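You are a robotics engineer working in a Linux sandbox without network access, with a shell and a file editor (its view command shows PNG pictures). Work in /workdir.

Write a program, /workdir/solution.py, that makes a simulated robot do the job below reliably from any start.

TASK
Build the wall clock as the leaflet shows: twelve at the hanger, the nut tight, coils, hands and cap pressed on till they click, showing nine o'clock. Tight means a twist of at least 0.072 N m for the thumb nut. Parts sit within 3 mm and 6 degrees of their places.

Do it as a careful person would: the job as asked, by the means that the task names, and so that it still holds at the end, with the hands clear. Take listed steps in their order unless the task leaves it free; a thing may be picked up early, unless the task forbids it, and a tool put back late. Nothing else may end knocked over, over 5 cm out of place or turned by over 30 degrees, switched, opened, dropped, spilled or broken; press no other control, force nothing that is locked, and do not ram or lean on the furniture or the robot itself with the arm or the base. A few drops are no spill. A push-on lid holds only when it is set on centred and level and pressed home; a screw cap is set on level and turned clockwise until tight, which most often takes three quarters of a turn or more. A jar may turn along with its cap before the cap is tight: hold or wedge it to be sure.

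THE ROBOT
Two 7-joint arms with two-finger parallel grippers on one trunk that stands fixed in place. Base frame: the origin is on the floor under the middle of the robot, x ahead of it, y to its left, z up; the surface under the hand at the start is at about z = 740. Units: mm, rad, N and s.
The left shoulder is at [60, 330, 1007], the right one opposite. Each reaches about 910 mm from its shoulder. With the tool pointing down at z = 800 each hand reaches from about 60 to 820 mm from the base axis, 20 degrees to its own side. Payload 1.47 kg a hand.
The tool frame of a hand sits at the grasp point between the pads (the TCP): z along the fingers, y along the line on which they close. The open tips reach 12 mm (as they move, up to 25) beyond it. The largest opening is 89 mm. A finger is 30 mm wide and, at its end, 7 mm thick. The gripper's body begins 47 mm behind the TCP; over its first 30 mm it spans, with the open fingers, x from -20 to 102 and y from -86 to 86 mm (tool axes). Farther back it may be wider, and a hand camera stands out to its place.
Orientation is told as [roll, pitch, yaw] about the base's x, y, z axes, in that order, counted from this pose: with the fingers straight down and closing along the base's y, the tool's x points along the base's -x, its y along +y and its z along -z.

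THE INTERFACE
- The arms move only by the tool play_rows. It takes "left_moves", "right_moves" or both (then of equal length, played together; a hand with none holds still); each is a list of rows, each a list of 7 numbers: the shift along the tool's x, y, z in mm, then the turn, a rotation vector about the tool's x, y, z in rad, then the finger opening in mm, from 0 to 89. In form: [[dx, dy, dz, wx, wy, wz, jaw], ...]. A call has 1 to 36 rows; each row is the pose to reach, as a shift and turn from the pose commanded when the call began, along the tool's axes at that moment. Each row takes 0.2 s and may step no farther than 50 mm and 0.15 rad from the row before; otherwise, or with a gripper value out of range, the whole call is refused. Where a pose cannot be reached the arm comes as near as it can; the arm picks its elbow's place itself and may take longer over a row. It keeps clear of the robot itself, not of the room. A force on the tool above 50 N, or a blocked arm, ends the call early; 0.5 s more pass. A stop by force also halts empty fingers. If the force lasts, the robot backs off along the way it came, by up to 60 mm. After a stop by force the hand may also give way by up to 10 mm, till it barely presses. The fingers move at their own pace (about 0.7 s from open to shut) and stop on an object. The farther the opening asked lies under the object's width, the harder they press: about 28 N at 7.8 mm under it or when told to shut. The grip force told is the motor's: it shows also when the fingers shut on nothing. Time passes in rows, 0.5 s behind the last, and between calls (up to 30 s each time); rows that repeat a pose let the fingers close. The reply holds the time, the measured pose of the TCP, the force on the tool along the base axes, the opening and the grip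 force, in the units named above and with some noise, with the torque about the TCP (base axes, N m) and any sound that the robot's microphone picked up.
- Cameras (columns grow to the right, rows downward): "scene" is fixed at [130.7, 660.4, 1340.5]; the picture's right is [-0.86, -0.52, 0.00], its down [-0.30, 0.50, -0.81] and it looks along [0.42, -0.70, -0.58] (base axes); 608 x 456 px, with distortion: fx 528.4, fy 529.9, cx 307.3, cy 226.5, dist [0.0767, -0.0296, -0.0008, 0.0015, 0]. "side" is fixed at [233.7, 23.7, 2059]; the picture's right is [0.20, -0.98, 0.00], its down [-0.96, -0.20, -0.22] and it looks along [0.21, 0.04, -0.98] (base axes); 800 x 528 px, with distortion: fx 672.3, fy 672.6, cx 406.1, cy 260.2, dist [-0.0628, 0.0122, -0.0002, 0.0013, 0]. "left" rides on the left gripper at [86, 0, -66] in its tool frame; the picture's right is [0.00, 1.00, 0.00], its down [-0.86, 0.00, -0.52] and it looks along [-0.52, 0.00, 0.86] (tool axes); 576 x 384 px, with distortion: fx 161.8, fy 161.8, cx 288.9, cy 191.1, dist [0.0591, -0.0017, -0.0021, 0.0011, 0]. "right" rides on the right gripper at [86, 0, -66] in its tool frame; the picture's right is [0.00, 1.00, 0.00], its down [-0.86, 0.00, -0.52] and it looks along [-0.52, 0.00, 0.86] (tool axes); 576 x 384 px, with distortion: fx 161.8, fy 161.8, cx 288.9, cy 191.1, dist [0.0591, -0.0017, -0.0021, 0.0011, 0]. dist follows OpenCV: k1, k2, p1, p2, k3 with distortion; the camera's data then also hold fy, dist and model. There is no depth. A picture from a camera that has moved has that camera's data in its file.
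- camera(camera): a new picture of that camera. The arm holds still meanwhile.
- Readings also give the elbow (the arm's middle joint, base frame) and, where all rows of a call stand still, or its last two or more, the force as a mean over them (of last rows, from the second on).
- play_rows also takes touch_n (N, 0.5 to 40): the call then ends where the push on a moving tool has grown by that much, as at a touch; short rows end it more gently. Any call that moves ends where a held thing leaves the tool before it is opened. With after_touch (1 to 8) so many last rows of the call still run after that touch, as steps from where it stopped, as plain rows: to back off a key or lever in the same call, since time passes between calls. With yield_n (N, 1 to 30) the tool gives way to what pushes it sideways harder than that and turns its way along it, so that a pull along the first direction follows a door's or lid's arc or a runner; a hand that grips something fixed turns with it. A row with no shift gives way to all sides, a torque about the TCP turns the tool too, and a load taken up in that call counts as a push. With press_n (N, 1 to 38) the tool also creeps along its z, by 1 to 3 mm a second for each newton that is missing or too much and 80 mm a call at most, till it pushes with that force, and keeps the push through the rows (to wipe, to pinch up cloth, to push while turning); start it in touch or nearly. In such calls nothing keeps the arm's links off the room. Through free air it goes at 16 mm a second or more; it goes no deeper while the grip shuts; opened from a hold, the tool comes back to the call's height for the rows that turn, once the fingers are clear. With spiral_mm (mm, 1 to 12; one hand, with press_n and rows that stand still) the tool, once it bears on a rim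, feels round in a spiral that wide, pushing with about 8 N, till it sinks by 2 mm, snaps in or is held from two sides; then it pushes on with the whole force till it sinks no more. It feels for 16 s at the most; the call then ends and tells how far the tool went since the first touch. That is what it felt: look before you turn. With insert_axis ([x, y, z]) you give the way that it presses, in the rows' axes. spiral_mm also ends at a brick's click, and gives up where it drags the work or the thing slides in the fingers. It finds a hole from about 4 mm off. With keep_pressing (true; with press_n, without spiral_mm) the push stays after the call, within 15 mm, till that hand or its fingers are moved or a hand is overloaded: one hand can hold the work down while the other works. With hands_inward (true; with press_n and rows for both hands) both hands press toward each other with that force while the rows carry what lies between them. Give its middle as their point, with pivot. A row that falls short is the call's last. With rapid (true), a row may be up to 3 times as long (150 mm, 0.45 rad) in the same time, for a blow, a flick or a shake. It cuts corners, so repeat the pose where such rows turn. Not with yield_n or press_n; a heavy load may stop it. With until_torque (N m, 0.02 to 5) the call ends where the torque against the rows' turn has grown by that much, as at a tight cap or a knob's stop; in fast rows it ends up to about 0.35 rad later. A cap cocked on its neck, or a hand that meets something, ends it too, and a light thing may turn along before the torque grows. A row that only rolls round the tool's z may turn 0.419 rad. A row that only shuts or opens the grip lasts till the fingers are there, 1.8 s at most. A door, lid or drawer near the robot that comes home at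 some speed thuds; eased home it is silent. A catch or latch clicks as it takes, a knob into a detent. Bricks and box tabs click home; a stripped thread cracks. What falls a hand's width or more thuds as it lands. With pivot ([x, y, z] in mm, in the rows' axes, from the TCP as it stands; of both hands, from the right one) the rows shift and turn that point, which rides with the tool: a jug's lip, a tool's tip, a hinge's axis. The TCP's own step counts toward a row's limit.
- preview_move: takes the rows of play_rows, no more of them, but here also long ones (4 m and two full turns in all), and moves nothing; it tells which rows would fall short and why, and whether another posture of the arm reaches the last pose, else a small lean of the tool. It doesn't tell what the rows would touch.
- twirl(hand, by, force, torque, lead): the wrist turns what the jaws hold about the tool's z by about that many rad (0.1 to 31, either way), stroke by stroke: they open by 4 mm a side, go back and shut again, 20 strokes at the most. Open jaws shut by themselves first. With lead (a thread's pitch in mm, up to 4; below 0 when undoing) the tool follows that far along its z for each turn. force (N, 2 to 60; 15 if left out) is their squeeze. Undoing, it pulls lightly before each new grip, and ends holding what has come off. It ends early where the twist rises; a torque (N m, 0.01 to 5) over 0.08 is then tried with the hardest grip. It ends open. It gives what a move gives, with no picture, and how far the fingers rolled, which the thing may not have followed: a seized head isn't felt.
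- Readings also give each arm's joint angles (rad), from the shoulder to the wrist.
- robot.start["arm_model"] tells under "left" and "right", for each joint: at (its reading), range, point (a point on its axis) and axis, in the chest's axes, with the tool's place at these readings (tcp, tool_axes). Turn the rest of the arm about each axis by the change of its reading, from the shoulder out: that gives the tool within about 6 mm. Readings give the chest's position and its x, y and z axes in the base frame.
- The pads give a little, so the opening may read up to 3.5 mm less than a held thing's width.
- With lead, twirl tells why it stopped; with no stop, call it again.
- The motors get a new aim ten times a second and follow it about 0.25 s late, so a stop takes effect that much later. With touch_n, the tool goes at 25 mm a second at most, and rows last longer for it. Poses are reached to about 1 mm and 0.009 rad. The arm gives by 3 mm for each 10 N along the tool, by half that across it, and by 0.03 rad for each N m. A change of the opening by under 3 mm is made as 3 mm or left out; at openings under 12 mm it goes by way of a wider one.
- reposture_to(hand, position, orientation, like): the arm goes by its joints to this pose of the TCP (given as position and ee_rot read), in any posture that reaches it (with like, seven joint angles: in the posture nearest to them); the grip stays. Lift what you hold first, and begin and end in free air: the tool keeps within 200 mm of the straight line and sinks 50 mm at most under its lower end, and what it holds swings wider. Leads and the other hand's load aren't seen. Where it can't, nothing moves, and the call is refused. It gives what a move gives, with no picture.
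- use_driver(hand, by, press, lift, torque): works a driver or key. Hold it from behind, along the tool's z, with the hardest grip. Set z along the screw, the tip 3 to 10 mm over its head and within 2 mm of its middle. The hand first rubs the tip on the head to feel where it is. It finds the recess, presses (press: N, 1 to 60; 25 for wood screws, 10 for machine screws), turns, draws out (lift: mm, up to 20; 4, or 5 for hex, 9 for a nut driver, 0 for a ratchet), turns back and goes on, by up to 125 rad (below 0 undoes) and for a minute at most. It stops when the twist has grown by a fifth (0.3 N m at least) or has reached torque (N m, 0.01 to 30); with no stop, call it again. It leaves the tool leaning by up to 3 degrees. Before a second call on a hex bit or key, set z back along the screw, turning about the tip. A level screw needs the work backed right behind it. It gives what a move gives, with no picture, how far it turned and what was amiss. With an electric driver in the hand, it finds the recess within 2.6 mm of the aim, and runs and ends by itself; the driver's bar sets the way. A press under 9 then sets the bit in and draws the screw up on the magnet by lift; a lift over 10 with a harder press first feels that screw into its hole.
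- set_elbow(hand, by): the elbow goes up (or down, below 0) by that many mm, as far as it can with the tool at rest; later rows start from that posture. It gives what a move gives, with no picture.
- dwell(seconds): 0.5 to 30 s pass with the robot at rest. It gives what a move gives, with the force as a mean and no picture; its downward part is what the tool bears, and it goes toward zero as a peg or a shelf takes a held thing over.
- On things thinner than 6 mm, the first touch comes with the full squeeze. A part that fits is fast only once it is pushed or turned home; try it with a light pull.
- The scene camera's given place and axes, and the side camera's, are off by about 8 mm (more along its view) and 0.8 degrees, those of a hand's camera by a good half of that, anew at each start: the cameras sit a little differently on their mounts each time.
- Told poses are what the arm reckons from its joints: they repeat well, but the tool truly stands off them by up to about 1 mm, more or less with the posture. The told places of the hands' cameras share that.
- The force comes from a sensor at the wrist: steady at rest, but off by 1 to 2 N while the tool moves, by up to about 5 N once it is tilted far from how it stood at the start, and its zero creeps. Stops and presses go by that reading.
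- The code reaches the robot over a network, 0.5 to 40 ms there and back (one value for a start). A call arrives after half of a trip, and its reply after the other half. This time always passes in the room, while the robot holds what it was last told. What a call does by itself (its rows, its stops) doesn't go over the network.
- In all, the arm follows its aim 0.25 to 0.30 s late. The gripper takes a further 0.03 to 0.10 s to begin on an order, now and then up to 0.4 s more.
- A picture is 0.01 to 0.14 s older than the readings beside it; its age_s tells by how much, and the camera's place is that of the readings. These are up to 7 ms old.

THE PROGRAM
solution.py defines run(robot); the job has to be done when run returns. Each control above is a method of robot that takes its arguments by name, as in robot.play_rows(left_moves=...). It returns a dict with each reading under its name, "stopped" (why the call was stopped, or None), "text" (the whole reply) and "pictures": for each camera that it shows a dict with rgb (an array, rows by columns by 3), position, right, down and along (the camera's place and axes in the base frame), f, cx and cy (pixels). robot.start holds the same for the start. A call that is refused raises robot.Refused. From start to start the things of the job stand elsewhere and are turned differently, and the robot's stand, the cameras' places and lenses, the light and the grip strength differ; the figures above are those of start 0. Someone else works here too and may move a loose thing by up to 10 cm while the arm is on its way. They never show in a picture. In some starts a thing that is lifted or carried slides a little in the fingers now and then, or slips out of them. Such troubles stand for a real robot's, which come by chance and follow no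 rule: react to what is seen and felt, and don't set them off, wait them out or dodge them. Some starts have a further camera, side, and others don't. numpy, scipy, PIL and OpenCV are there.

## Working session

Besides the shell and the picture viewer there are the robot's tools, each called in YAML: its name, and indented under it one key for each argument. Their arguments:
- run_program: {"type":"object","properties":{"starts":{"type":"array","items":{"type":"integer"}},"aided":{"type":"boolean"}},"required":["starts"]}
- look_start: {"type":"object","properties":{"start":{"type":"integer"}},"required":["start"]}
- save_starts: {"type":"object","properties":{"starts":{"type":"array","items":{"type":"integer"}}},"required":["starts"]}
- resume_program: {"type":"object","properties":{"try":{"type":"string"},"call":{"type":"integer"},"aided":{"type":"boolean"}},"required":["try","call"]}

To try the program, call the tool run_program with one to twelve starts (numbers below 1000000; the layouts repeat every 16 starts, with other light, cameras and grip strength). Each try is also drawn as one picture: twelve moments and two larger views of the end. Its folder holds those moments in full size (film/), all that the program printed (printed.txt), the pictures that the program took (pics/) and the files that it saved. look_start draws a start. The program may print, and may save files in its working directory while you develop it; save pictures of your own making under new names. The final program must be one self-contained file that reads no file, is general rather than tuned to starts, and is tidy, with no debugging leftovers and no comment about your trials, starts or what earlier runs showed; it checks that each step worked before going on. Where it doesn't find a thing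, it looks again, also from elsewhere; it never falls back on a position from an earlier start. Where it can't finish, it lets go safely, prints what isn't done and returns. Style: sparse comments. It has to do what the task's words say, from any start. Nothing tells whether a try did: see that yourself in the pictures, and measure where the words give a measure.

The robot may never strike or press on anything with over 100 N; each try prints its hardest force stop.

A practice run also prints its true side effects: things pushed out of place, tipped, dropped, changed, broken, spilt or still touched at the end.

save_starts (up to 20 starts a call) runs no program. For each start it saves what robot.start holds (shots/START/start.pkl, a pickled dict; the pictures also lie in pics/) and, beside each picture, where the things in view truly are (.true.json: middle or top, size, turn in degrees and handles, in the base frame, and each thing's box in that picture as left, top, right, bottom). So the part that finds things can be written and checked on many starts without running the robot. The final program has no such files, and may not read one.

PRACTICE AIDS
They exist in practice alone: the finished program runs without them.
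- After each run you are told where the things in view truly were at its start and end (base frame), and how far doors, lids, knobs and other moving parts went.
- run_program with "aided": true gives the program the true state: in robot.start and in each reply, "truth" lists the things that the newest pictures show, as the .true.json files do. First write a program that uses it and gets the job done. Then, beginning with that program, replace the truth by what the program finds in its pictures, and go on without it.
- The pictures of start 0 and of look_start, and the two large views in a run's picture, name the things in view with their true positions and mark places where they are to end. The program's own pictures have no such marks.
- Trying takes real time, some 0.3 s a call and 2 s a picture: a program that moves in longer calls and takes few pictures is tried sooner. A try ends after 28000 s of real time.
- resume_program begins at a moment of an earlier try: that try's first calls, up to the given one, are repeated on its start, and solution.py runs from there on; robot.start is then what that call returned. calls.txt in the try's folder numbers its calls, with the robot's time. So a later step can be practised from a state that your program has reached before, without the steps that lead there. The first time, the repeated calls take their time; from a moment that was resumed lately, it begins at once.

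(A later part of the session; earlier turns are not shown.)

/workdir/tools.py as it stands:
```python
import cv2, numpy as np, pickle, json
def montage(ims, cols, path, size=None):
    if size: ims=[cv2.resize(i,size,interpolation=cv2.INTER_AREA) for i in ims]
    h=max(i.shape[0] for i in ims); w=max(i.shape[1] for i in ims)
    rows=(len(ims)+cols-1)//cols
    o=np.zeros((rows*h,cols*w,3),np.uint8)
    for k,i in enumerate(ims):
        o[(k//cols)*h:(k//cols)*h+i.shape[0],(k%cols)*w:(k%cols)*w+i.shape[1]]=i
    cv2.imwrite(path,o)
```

View /workdir/v/all_scene.png

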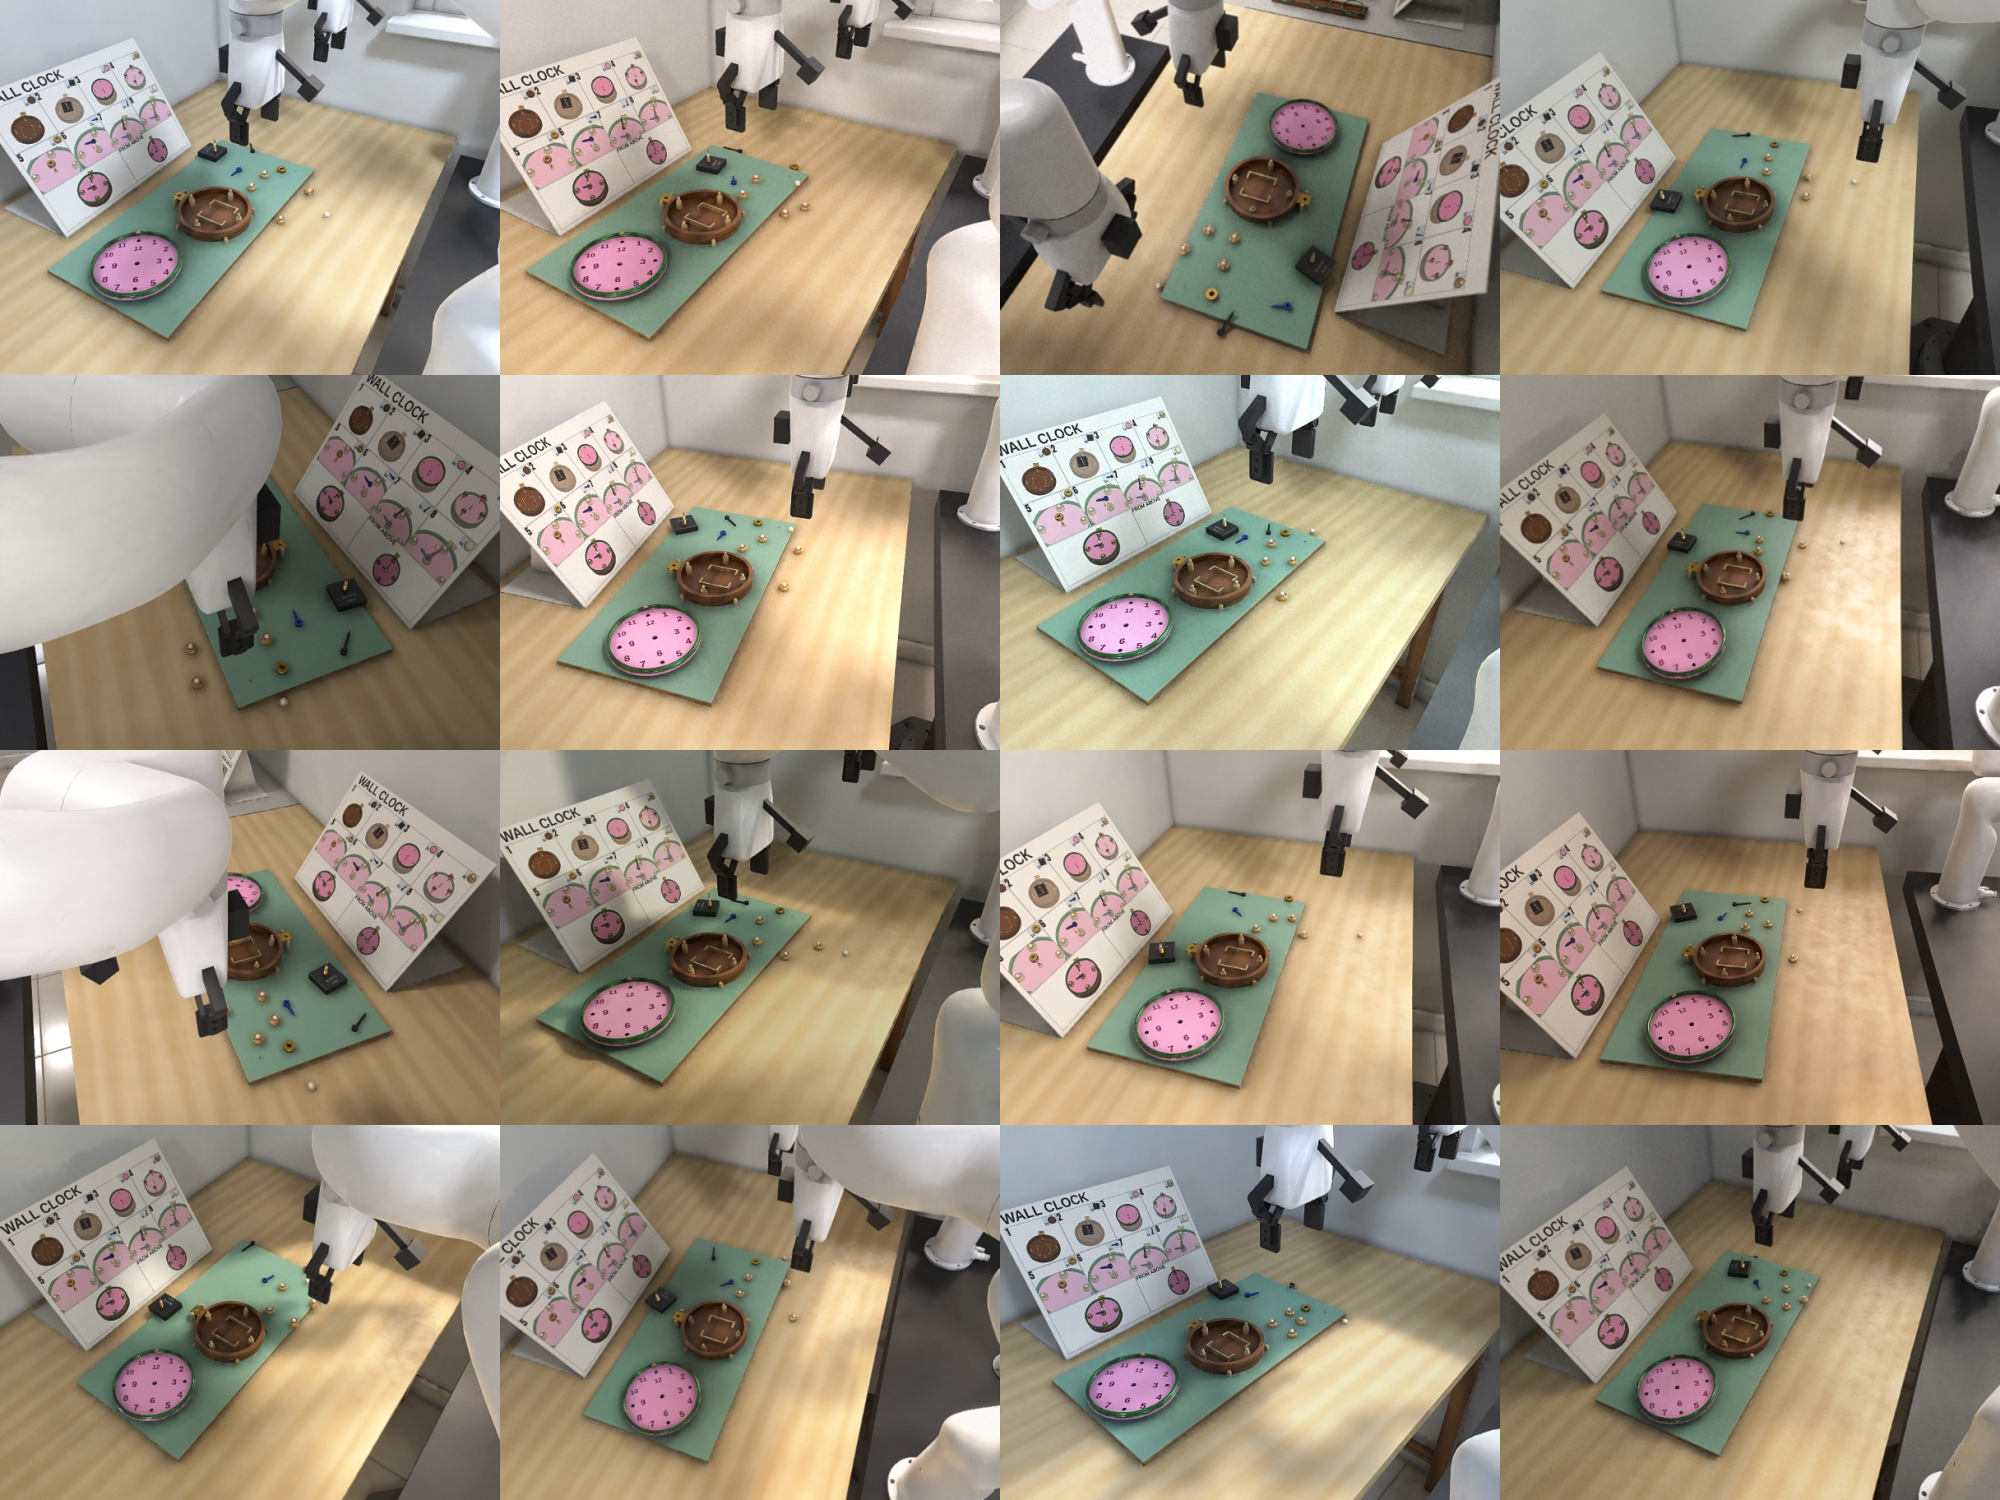

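```bash
cd /workdir; cat > lib0.py <<'E'
import math
import numpy as np
import cv2
from scipy.spatial.transform import Rotation as Rot

R0 = np.diag([-1.0, 1.0, -1.0])
def ori(yaw=0.0, pitch=0.0, roll=0.0):
    return Rot.from_euler('xyz', [roll, pitch, yaw]).as_matrix() @ R0
def rad(d): return math.radians(d)

def project(pic, P):
    P = np.asarray(P, float)
    d = P - np.asarray(pic['position'])
    z = d @ np.asarray(pic['along'])
    x = d @ np.asarray(pic['right']) / z
    y = d @ np.asarray(pic['down']) / z
    k1, k2, p1, p2, k3 = pic['dist']
    r2 = x * x + y * y
    g = 1 + k1 * r2 + k2 * r2 * r2 + k3 * r2 ** 3
    xd = x * g + 2 * p1 * x * y + p2 * (r2 + 2 * x * x)
    yd = y * g + p1 * (r2 + 2 * y * y) + 2 * p2 * x * y
    return np.stack([pic['f'] * xd + pic['cx'], pic['fy'] * yd + pic['cy']], -1)

def rays(pic, uv):
    uv = np.asarray(uv, float).reshape(-1, 1, 2)
    K = np.array([[pic['f'], 0, pic['cx']], [0, pic['fy'], pic['cy']], [0, 0, 1]])
    n = cv2.undistortPointsIter(uv, K, np.asarray(pic['dist'], float), None, None, (3, 40, 1e-6)).reshape(-1, 2)
    d = n[:, :1] * np.asarray(pic['right']) + n[:, 1:] * np.asarray(pic['down']) + np.asarray(pic['along'])
    return d / np.linalg.norm(d, axis=1, keepdims=True)

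def on_plane(pic, uv, z):
    d = rays(pic, uv); o = np.asarray(pic['position'])
    return o + d * ((z - o[2]) / d[:, 2])[:, None]

class Arm:
    def __init__(s, robot, side):
        s.robot, s.side = robot, side
        s.last = robot.start
        s.p = np.array(robot.start[side + '_position'], float)
        r = robot.start[side + '_ee_rot']
        s.R = ori(r[2], r[1], r[0])
        s.jaw = 89.0
    def sync(s, r):
        s.p = np.array(r[s.side + '_position'], float)
        e = r[s.side + '_ee_rot']
        s.R = ori(e[2], e[1], e[0])
    def go(s, p=None, R=None, jaw=None, step=45, astep=0.14, hold=0, **kw):
        p = s.p if p is None else np.asarray(p, float)
        R = s.R if R is None else R
        jaw = s.jaw if jaw is None else jaw
        while True:
            d = s.R.T @ (p - s.p); w = Rot.from_matrix(s.R.T @ R).as_rotvec()
            n = max(1, math.ceil(np.linalg.norm(d) / step), math.ceil(np.linalg.norm(w) / astep))
            m = min(n, 36 - hold)
            rows = [[*(d * k / n), *(w * k / n), jaw] for k in range(1, m + 1)]
            if m == n: rows += [rows[-1]] * hold
            rows = [[float(v) for v in r] for r in rows]
            r = s.robot.play_rows(**{s.side + '_moves': rows}, **kw)
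            s.last = r; s.jaw = jaw
            if r['stopped']:
                s.sync(r); return r
            s.p = s.p + s.R @ d * m / n
            s.R = s.R @ Rot.from_rotvec(w * m / n).as_matrix()
            if m == n: return r
    def pic(s):
        return s.robot.camera(camera=s.side)['pictures'][s.side]
E
python3 -c "
from lib0 import *
import pickle
d=pickle.load(open('shots/0/start.pkl','rb'))
p=d['pictures']['side']
print(on_plane(p,[(340,120),(540,150)],740))
for z in (900,950,1000): print(on_plane(p,[(578,20)],z), on_plane(d['pictures']['scene'],[(163,46)],z))
"
cat lib0.py > solution.py; cat >> solution.py <<'E'

def run(robot):
    L, Rr = Arm(robot, 'left'), Arm(robot, 'right')
    r = L.go([520, 90, 930])
    print(r['text']); print(list(r['pictures']))
    L.pic()
    for y in (190, 90, -10):
        for x,z in ((720, 870),(770,940)):
            r = L.go([x, y, z], ori(0, rad(-25)))
            print(r['left_position'], r['left_ee_rot'], r['stopped'])
            L.pic()
    r = L.go([600, 90, 900], ori(0)); 
    L.go([590, 90, 830], ori(0, rad(25))); L.pic()
    L.go([610, 285, 830], ori(0, rad(25))); L.pic()
    L.go([450, 300, 1000], ori(0))
    for p in ([706,-112,830],[610,-72,790],[638,-193,790],[543,-65,795],[519,-138,790],[426,-100,785],[361,-47,780]):
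        Rr.go([p[0],p[1],880]); r=Rr.go(p); print(r['right_position'], r['right_ee_rot'], r['stopped']); Rr.pic()
        Rr.go([p[0],p[1],880])
E
```

```text
[[ 790.59955407  282.95041521  740.        ]
 [ 810.48995374 -142.2300482   740.        ]]
[[1022.85520453 -152.35490638  900.        ]] [[1188.66653608 -361.57713717  900.        ]]
[[ 988.81054514 -144.75978531  950.        ]] [[1068.57952858 -245.57519197  950.        ]]
[[ 954.76588576 -137.16466424 1000.        ]] [[ 948.49252108 -129.57324678 1000.        ]]
```

```bash
cd /workdir; python3 -c "
import pickle
for s in range(16):
    d=pickle.load(open(f'shots/{s}/start.pkl','rb'))
    print(s,d['chest position'],d['chest axes'][0],d['arm_model']['left']['point'][0],d['arm_model']['right']['point'][0], d['pictures']['left']['dist'],d['pictures']['left']['cx'],d['pictures']['right']['cx'])
"
cat lib0.py > solution.py; cat >> solution.py <<'E'

def run(robot):
    L, Rr = Arm(robot, 'left'), Arm(robot, 'right')
    r = L.go([520, 90, 930])
    print(r['text']); print(list(r['pictures']))
    L.pic()
    for y in (190, 70, -40):
        for x,z in ((815, 875),(850,950)):
            r = L.go([x, y, z], ori(0, rad(-38)))
            print(r['left_position'], r['left_ee_rot'], r['stopped'])
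            L.pic()
    r = L.go([600, 90, 900], ori(0)); 
    L.go([590, 90, 830], ori(0, rad(20))); L.pic()
    L.go([610, 285, 830], ori(0, rad(20))); L.pic()
    L.go([450, 300, 1000], ori(0))
    for p in ([706,-112,830],[610,-72,790],[638,-193,790],[543,-65,795],[519,-138,790],[426,-100,785],[361,-47,780]):
        Rr.go([p[0],p[1],880]); r=Rr.go(p); print(r['right_position'], r['right_ee_rot'], r['stopped']); Rr.pic()
        Rr.go([p[0],p[1],880])
E
```

```text
0 [-0.1, 0.1, 1007.1] [1.0, 0.0004, 0.0] [60.0, 330.0, 0.0] [60.0, -330.0, 0.0] [ 0.0591 -0.0017 -0.0021  0.0011  0.    ] 288.9 288.9
1 [-0.0, 0.1, 1007.0] [1.0, 0.0004, 0.0] [60.0, 330.0, 0.0] [60.0, -330.0, 0.0] [ 0.0591 -0.0017 -0.0021  0.0011  0.    ] 288.9 288.9
2 [0.0, -0.0, 1007.0] [1.0, 0.0004, 0.0] [60.0, 330.0, 0.0] [60.0, -330.0, 0.0] [ 0.0591 -0.0017 -0.0021  0.0011  0.    ] 288.9 288.9
3 [-0.1, -0.1, 1007.0] [1.0, 0.0004, 0.0] [60.0, 330.0, 0.0] [60.0, -330.0, 0.0] [ 0.0591 -0.0017 -0.0021  0.0011  0.    ] 288.9 288.9
4 [0.1, -0.0, 1007.0] [1.0, 0.0004, 0.0] [60.0, 330.0, 0.0] [60.0, -330.0, 0.0] [ 0.0591 -0.0017 -0.0021  0.0011  0.    ] 288.9 288.9
5 [0.0, -0.1, 1007.0] [1.0, 0.0004, 0.0] [60.0, 330.0, 0.0] [60.0, -330.0, 0.0] [ 0.0591 -0.0017 -0.0021  0.0011  0.    ] 288.9 288.9
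6 [0.0, -0.0, 1007.1] [1.0, 0.0, 0.0] [60.0, 330.0, 0.0] [60.0, -330.0, 0.0] [ 0.0591 -0.0017 -0.0021  0.0011  0.    ] 288.9 288.9
7 [-0.1, 0.0, 1006.9] [1.0, 0.0004, 0.0] [60.0, 330.0, 0.0] [60.0, -330.0, 0.0] [ 0.0591 -0.0017 -0.0021  0.0011  0.    ] 288.9 288.9
8 [-0.0, -0.1, 1007.2] [1.0, 0.0004, 0.0] [60.0, 330.0, 0.0] [60.0, -330.0, 0.0] [ 0.0591 -0.0017 -0.0021  0.0011  0.    ] 288.9 288.9
9 [-0.1, 0.0, 1007.0] [1.0, 0.0004, 0.0] [60.0, 330.0, 0.0] [60.0, -330.0, 0.0] [ 0.0591 -0.0017 -0.0021  0.0011  0.    ] 288.9 288.9
10 [0.2, 0.2, 1007.1] [1.0, 0.0004, 0.0] [60.0, 330.0, 0.0] [60.0, -330.0, 0.0] [ 0.0591 -0.0017 -0.0021  0.0011  0.    ] 288.9 288.9
11 [-0.0, -0.0, 1007.1] [1.0, 0.0004, 0.0] [60.0, 330.0, 0.0] [60.0, -330.0, 0.0] [ 0.0591 -0.0017 -0.0021  0.0011  0.    ] 288.9 288.9
12 [-0.0, 0.1, 1006.8] [1.0, 0.0004, 0.0] [60.0, 330.0, 0.0] [60.0, -330.0, 0.0] [ 0.0591 -0.0017 -0.0021  0.0011  0.    ] 288.9 288.9
13 [-0.2, 0.1, 1007.0] [1.0, 0.0004, 0.0] [60.0, 330.0, 0.0] [60.0, -330.0, 0.0] [ 0.0591 -0.0017 -0.0021  0.0011  0.    ] 288.9 288.9
14 [0.0, 0.1, 1007.1] [1.0, 0.0004, 0.0] [60.0, 330.0, 0.0] [60.0, -330.0, 0.0] [ 0.0591 -0.0017 -0.0021  0.0011  0.    ] 288.9 288.9
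15 [-0.1, -0.1, 1007.1] [1.0, 0.0004, 0.0] [60.0, 330.0, 0.0] [60.0, -330.0, 0.0] [ 0.0591 -0.0017 -0.0021  0.0011  0.    ] 288.9 288.9
```

run_program:
  starts: [0]

```text
start 0: the program ran to its end; ended at 46 s after 48 calls; force stops 0; side effects: none; picture: runs/002_start0/film.png
truly, at the start (base frame, mm): clock movement middle [706.0, -112.0, 776.0], turned 91.0 degrees; pink clock face middle [593.0, 285.0, 768.0], turned -140.0 degrees; hour coil middle [438.0, 20.0, 748.0], turned -64.0 degrees; hour coil middle [426.0, -100.0, 747.0], turned -155.0 degrees; hour coil middle [543.0, -35.0, 760.0], turned -90.0 degrees; hour coil middle [543.0, -95.0, 760.0], turned -90.0 degrees; thumb nut middle [519.0, -138.0, 756.0], turned 101.0 degrees; hour hand middle [610.0, -72.0, 755.0], turned -98.0 degrees; minute hand middle [638.0, -193.0, 755.0], turned -141.0 degrees; pearl cap middle [361.0, -47.0, 746.0], turned -148.0 degrees; clock case middle [571.0, 90.0, 769.0], turned -90.0 degrees; green work board middle [593.0, 90.0, 757.0], turned -90.0 degrees
truly, at the end (base frame, mm): clock movement middle [705.0, -44.0, 776.0], turned 90.0 degrees; pink clock face middle [596.0, 352.0, 768.0], turned -141.0 degrees; hour coil middle [438.0, 20.0, 748.0], turned -64.0 degrees; hour coil middle [426.0, -100.0, 747.0], turned -155.0 degrees; hour coil middle [545.0, 34.0, 760.0], turned -90.0 degrees; hour coil middle [545.0, -26.0, 760.0], turned -89.0 degrees; thumb nut middle [521.0, -70.0, 756.0], turned 102.0 degrees; hour hand middle [610.0, -4.0, 755.0], turned -99.0 degrees; minute hand middle [635.0, -125.0, 755.0], turned -146.0 degrees; pearl cap middle [361.0, -47.0, 746.0], turned -148.0 degrees; clock case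 middle [578.0, 174.0, 776.0], turned -71.0 degrees; green work board middle [594.0, 160.0, 757.0], turned -90.0 degrees
t: 1.2
left_position: [520.2, 90.0, 931.1]
left_ee_rot: [0.0, 0.002, 0.0]
left_force: [0.0, 0.0, 0.2]
left_ft_torque: [-0.01, -0.02, 0.0]
left_gripper_width: 88.9
left_gripper_force: 0.1
left_joint angles: [0.454, 0.197, 0.028, 1.904, -0.005, 1.042, -2.656]
left_elbow: [157.1, 280.9, 1284.1]
right_position: [483.0, -274.8, 1016.5]
right_ee_rot: [0.0, 0.0, 0.0]
right_force: [0.0, -0.3, 0.1]
right_ft_torque: [0.04, 0.0, 0.0]
right_gripper_width: 88.9
right_gripper_force: 0.1
right_joint angles: [1.717, -0.815, -1.173, 2.026, -0.738, 1.522, -2.402]
right_elbow: [137.1, -519.8, 1222.9]
left joints allow a turn about the tool's z of: [0.349, -5.76]
chest position: [-0.1, 0.1, 1007.1]
chest axes: [[1.0, 0.0, 0.0], [0.0, 1.0, 0.0], [0.0, 0.0, 1.0]]
[]
[814.5, 190.7, 875.1] [-0.003, -0.658, 0.004] None
[849.6, 190.6, 949.8] [0.002, -0.663, 0.0] None
[814.9, 70.5, 875.2] [0.002, -0.665, 0.0] None
[850.0, 70.3, 950.8] [0.0, -0.663, 0.0] None
[815.3, -39.2, 874.8] [0.002, -0.665, 0.0] None
[820.4, -38.8, 889.2] [0.002, -0.665, 0.0] None
[706.1, -112.0, 830.1] [0.0, 0.0, 0.0] None
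[609.5, -70.7, 790.7] [0.0, 0.0, 0.0] None
[637.5, -194.9, 810.2] [-0.01, 0.007, 0.0] stopped in row 2 (right hand): the arm was blocked (forearm on something outside); the commanded pose is now the measured one
[543.3, -64.4, 794.7] [-0.007, 0.009, 0.002] None
[519.0, -136.5, 789.9] [-0.007, 0.009, 0.002] None
[426.3, -99.2, 784.8] [-0.007, 0.009, 0.002] None
[360.9, -45.9, 779.5] [-0.007, 0.009, 0.002] None
```

View /workdir/runs/002_start0/film.png

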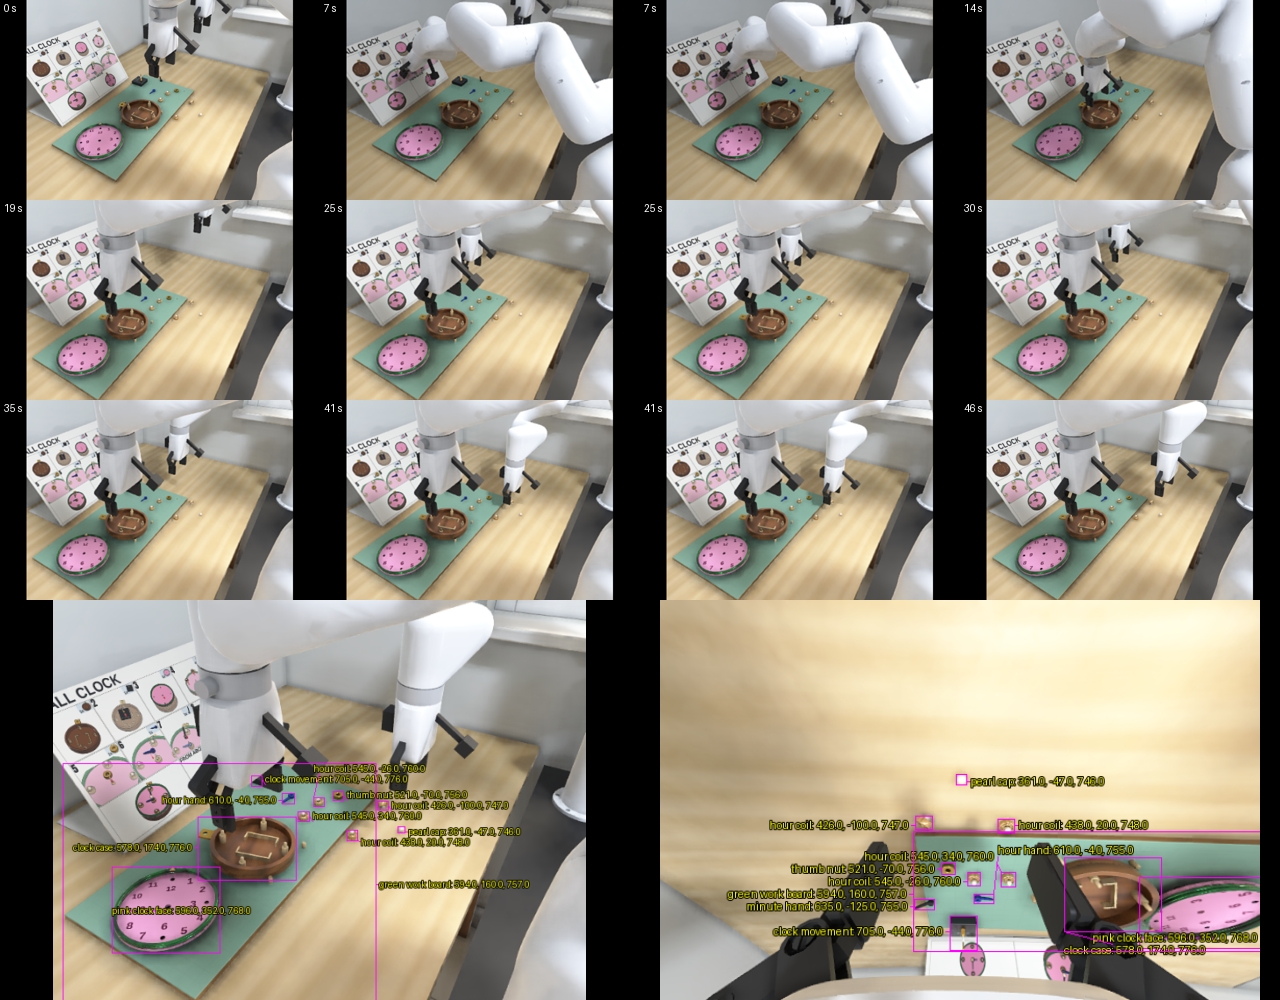

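```bash
cd /workdir; ls runs runs/002_start0 runs/002_start0/*/; sed -n 10,24p runs/002_start0/calls.txt | cut -c1-300
```

```text
runs:
002_start0

runs/002_start0:
calls.txt
film
film.png
pics
printed.txt
solution.py

runs/002_start0/film/:
00_0s.png
01_7s.png
02_7s.png
03_14s.png
04_19s.png
05_25s.png
06_25s.png
07_30s.png
08_35s.png
09_41s.png
10_41s.png
11_46s.png

runs/002_start0/pics/:
000_left.json
000_left.png
000_right.json
000_right.png
000_scene.json
000_scene.png
000_side.json
000_side.png
002_left.json
002_left.png
004_left.json
004_left.png
006_left.json
006_left.png
009_left.json
009_left.png
011_left.json
011_left.png
013_left.json
013_left.png
015_left.json
015_left.png
019_left.json
019_left.png
021_left.json
021_left.png
026_right.json
026_right.png
031_right.json
031_right.png
035_right.json
035_right.png
040_right.json
040_right.png
045_right.json
045_right.png
050_right.json
050_right.png
054_right.json
054_right.png
10 7.8 s camera
11 9.4 s play_rows
12 9.4 s camera
13 11.1 s play_rows
14 11.1 s camera
15 13.6 s play_rows
16 14.8 s play_rows
17 14.8 s camera
18 16.5 s play_rows
19 16.5 s camera
20 19.3 s play_rows
21 21.4 s play_rows
22 22.4 s play_rows
23 22.4 s camera
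24 23.5 s play_rows
```

```bash
cd /workdir; cat >> tools.py <<'E'
from lib0 import *
def load(path):
    p=json.load(open(path+'.json')); p['rgb']=cv2.imread(path+'.png')[:,:,::-1].copy()
    for k in ('position','right','down','along','dist'): p[k]=np.array(p[k])
    return p
def rectify(pic,o,ex,ey,w,h,s):
    u,v=np.meshgrid(np.arange(w*s)/s,np.arange(h*s)/s)
    P=np.array(o)+u[...,None]*np.array(ex)+v[...,None]*np.array(ey)
    uv=project(pic,P).astype(np.float32)
    return cv2.remap(pic['rgb'],uv[...,0],uv[...,1],cv2.INTER_CUBIC)[:,:,::-1]
E
python3 -c "
from tools import *
ims=[]
for n in ('006','011','004','009'):
    p=load(f'runs/002_start0/pics/{n}_left')
    ims.append(rectify(p,[950,285,1000],[0,-1,0],[-0.5,0,-0.866],430,300,2))
montage(ims,2,'v/leaf.png')
"
```

```text
(no output)
```

View /workdir/v/leaf.png

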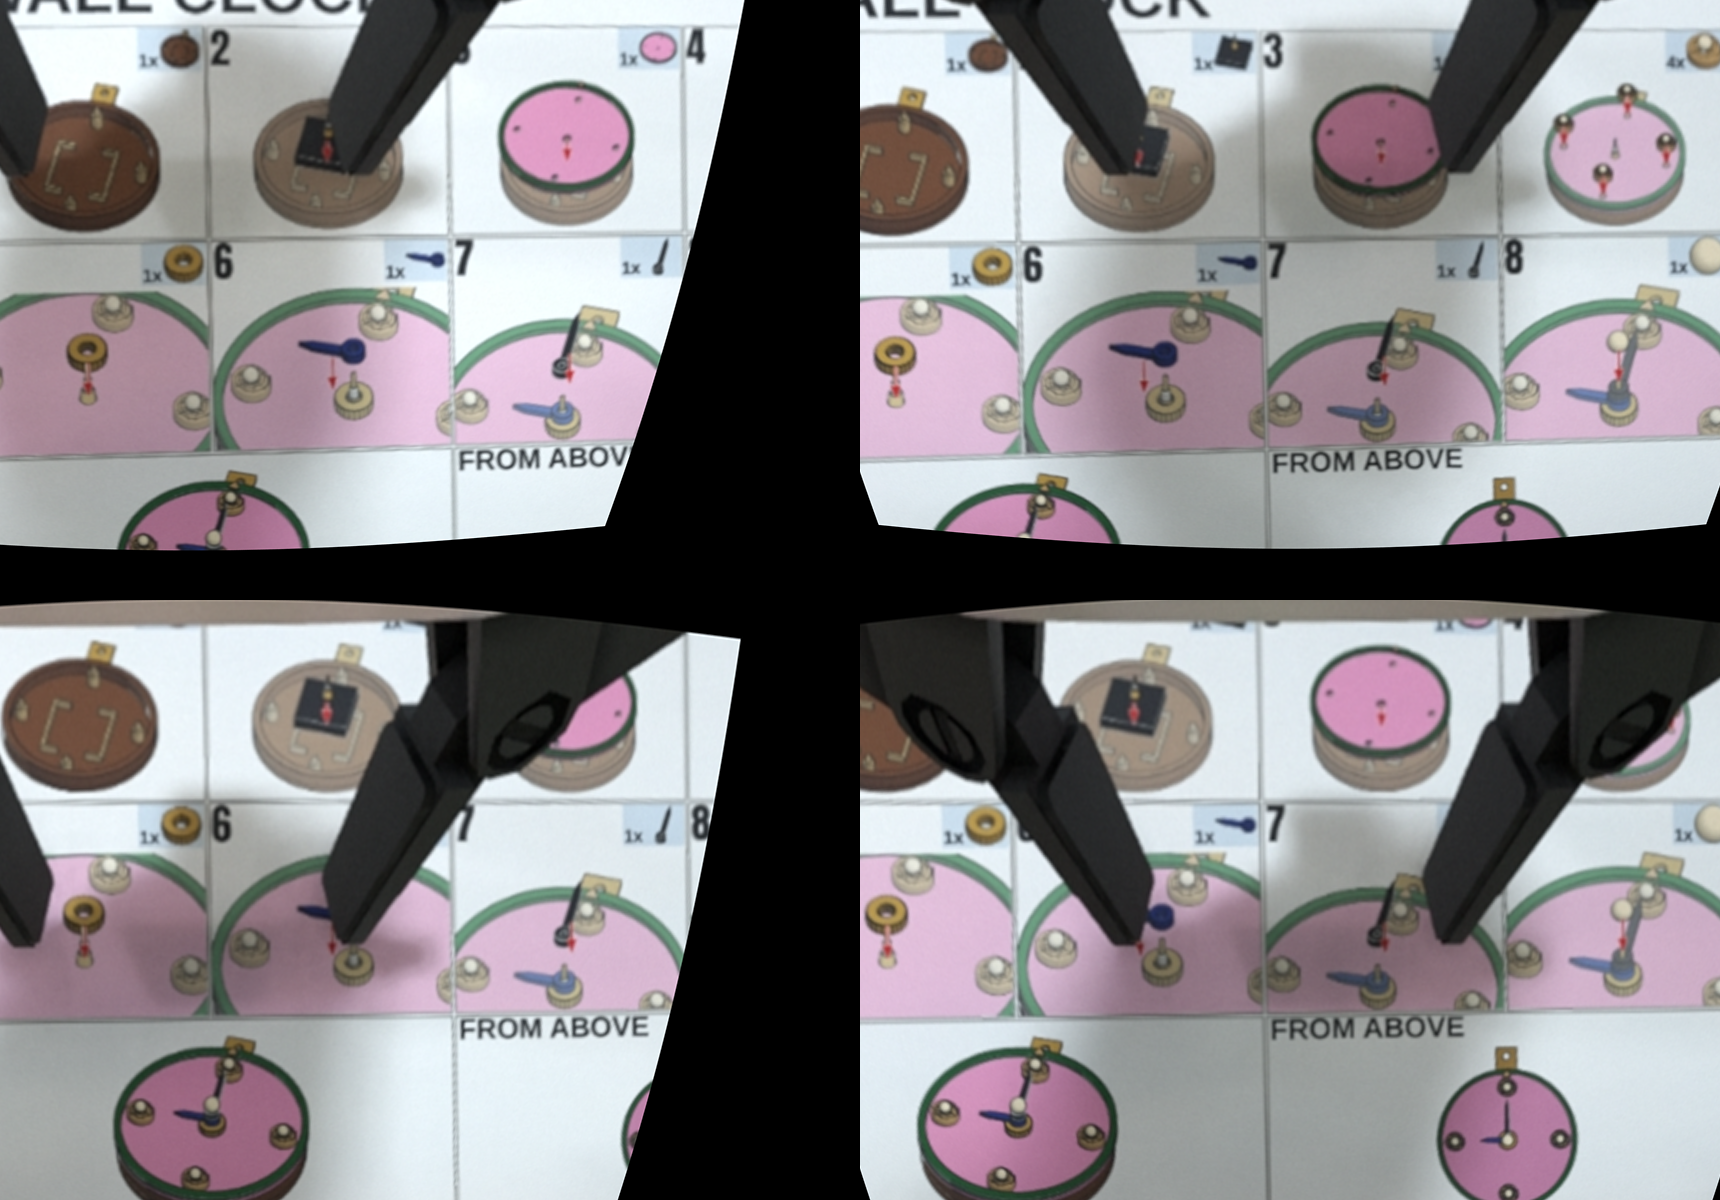

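```bash
cd /workdir; python3 - <<'E'
s=open('lib0.py').read()
s=s.replace("""            if m == n: return r
""","""            if np.linalg.norm(s.p - r[s.side + '_position']) > 6 and not kw:
                print('SHORT', s.p, r['text'][:400]); s.sync(r); return r
            if m == n: return r
""")
open('lib0.py','w').write(s)
E
cat lib0.py > solution.py; cat >> solution.py <<'E'

def run(robot):
    L, Rr = Arm(robot, 'left'), Arm(robot, 'right')
    Rr.go([350,-380,1000])
    def look(A, p, yaw=0, pitch=0, d=30):
        R = ori(rad(yaw), rad(pitch))
        cam = np.array(p, float) - d * (R @ np.array([-0.52, 0, 0.86]))
        tcp = cam - R @ np.array([86, 0, -66.0])
        A.go([A.p[0], A.p[1], max(A.p[2], 860)]); A.go([tcp[0], tcp[1], max(tcp[2], 860)], R); r = A.go(tcp)
        print(p, tcp.round(), r['t'], r[A.side+'_joint angles'])
        A.pic()
    look(L, [571, 90, 760], 0, 20, 170)
    look(L, [571, 90, 760], 0, -10, 165)
    look(L, [571, 90, 760], -90, -10, 165)
    look(L, [593, 285, 760], 0, 20, 170)
    look(L, [593, 285, 760], 0, -20, 160)
    look(L, [593, 285, 760], -90, -20, 160)
    look(L, [543, -35, 760], 0, -20, 125)
    look(L, [610, -72, 755], 0, -20, 125)
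    look(L, [426, -100, 745], 0, 0, 135)
    look(L, [361, -47, 745], 0, 0, 125)
    L.go([L.p[0], L.p[1], 900]); L.go([400, 350, 1000], ori())
    look(Rr, [706, -112, 780], 0, -20, 130)
    look(Rr, [706, -112, 780], 40, -10, 140)
    look(Rr, [638, -193, 755], 0, -20, 125)
    look(Rr, [519, -138, 755], 0, 0, 125)
    look(Rr, [610, -72, 755], 0, 20, 135)
E
```

```text
(no output)
```

run_program:
  starts: [0]

```text
start 0: the program ran to its end; ended at 63 s after 63 calls; force stops 0; side effects: none; picture: runs/003_start0/film.png
truly, at the start (base frame, mm): clock movement middle [706.0, -112.0, 776.0], turned 91.0 degrees; pink clock face middle [593.0, 285.0, 768.0], turned -140.0 degrees; hour coil middle [438.0, 20.0, 748.0], turned -64.0 degrees; hour coil middle [426.0, -100.0, 747.0], turned -155.0 degrees; hour coil middle [543.0, -35.0, 760.0], turned -90.0 degrees; hour coil middle [543.0, -95.0, 760.0], turned -90.0 degrees; thumb nut middle [519.0, -138.0, 756.0], turned 101.0 degrees; hour hand middle [610.0, -72.0, 755.0], turned -98.0 degrees; minute hand middle [638.0, -193.0, 755.0], turned -141.0 degrees; pearl cap middle [361.0, -47.0, 746.0], turned -148.0 degrees; clock case middle [571.0, 90.0, 769.0], turned -90.0 degrees; green work board middle [593.0, 90.0, 757.0], turned -90.0 degrees
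truly, at the end (base frame, mm): clock movement middle [706.0, -112.0, 776.0], turned 91.0 degrees; pink clock face middle [593.0, 285.0, 768.0], turned -140.0 degrees; hour coil middle [438.0, 20.0, 748.0], turned -64.0 degrees; hour coil middle [426.0, -100.0, 747.0], turned -155.0 degrees; hour coil middle [543.0, -35.0, 760.0], turned -90.0 degrees; hour coil middle [543.0, -95.0, 760.0], turned -90.0 degrees; thumb nut middle [519.0, -138.0, 756.0], turned 101.0 degrees; hour hand middle [610.0, -72.0, 755.0], turned -98.0 degrees; minute hand middle [638.0, -193.0, 755.0], turned -141.0 degrees; pearl cap middle [361.0, -47.0, 746.0], turned -148.0 degrees; green work board middle [593.0, 90.0, 757.0], turned -90.0 degrees; clock case middle [571.0, 90.0, 769.0], turned -90.0 degrees; clock leaflet middle [881.0, 82.0, 873.0], turned -89.0 degrees

left_gripper_force: 0.1
left_joint angles: [-1.304, 1.644, 1.759, 2.133, -1.557, 1.421, -3.061]
left_elbow: [186.9, 599.1, 995.9]
left hand out of reach, approached as far as the arm can: row 7 (row 7: joint 7 at its end (1 is
SHORT [593.         306.85750292 828.23964805] t: 24.5
left_position: [583.1, 297.4, 855.4]
left_ee_rot: [-0.003, -0.347, -0.737]
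left_force: [-0.2, 0.3, 0.0]
left_ft_torque: [-0.03, -0.02, 0.0]
left_gripper_width: 88.9
left_gripper_force: 0.2
left_joint angles: [-1.312, 1.606, 1.73, 2.129, -1.541, 1.377, -3.06]
left_elbow: [184.8, 600.0, 1004.9]
left hand out of reach, approached as far as the arm can: row 1 (row 1: joint 7 at its end (1 is a
[593, 285, 760] [593. 307. 828.] 24.5 [-1.312, 1.606, 1.73, 2.129, -1.541, 1.377, -3.06]
[543, -35, 760] [549. -35. 806.] 28.6 [-0.326, 1.429, 1.543, 1.812, -1.787, 1.487, -1.635]
[610, -72, 755] [616. -72. 801.] 31.7 [-0.127, 1.468, 1.515, 1.454, -1.803, 1.445, -1.789]
[426, -100, 745] [ 442. -100.  795.] 35.4 [-0.131, 1.513, 1.611, 1.681, -1.508, 1.607, -1.585]
[361, -47, 745] [382. -47. 786.] 38.4 [-0.335, 1.534, 1.62, 2.021, -1.517, 1.602, -1.449]
[706, -112, 780] [ 708. -112.  829.] 47.0 [2.712, -1.073, -1.997, 1.525, -1.333, 1.018, -2.115]
[706, -112, 780] [ 709. -110.  836.] 51.4 [2.738, -1.22, -1.864, 1.304, -1.171, 1.222, -3.016]
[638, -193, 755] [ 644. -193.  801.] 56.0 [2.384, -0.977, -1.957, 1.909, -1.417, 0.876, -2.037]
[519, -138, 755] [ 540. -138.  796.] 59.3 [2.435, -0.983, -1.854, 1.962, -1.08, 1.127, -2.08]
SHORT [641.98235259 -72.         860.        ] t: 62.4
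left_position: [399.3, 349.8, 999.8]
left_ee_rot: [0.002, 0.0, 0.005]
left_force: [-0.3, -0.2, -0.1]
left_ft_torque: [0.03, -0.05, 0.0]
left_gripper_width: 88.9
left_gripper_force: 0.0
left_joint angles: [-1.302, 1.66, 2.327, 2.243, -1.115, 2.203, -2.08]
left_elbow: [174.9, 604.0, 1016.9]
right_position: [631.6, -80.7, 861.0]
right_ee_rot: [0.002, 0.309, 0.0]
right_force: [-0.2, 0.8, 0.0]

SHORT [641.98235259 -72.         796.67468204] t: 63.4
left_position: [399.3, 349.8, 999.8]
left_ee_rot: [0.002, 0.0, 0.005]
left_force: [-0.2, -0.1, 0.1]
left_ft_torque: [0.01, -0.03, 0.0]
left_gripper_width: 88.9
left_gripper_force: 0.0
left_joint angles: [-1.302, 1.658, 2.327, 2.243, -1.115, 2.203, -2.08]
left_elbow: [174.9, 604.0, 1016.9]
right_position: [637.3, -76.5, 821.5]
right_ee_rot: [0.005, 0.307, -0.005]
right_force: [-0.1, 0.2, 0.
[610, -72, 755] [642. -72. 797.] 63.4 [3.061, -1.45, -1.588, 0.808, -1.253, 1.862, -2.365]
```

```bash
cd /workdir; ls runs/003_start0/pics | grep png | tr '\n' ' '; python3 -c "
from tools import *
import glob
f=sorted(glob.glob('runs/003_start0/pics/*.png'))[4:]
def crop(p,s=3,box=(138,70,438,290)):
    i=cv2.imread(p)[box[1]:box[3],box[0]:box[2]]
    return cv2.resize(i,None,fx=s,fy=s,interpolation=cv2.INTER_CUBIC)
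montage([crop(p,3) for p in (f[0],f[1],f[3],f[4])],2,'v/a.png')
montage([crop(p,6,(238,151,338,231)) for p in f[6:10]+f[12:14]]+[crop(p,4,(213,131,363,251)) for p in f[10:12]]+[crop(f[14],6,(238,151,338,231))],3,'v/b.png')
"
```

```text
000_left.png 000_right.png 000_scene.png 000_side.png 006_left.png 010_left.png 015_left.png 019_left.png 024_left.png 029_left.png 033_left.png 038_left.png 043_left.png 047_left.png 054_right.png 059_right.png 064_right.png 068_right.png 073_right.png 
```

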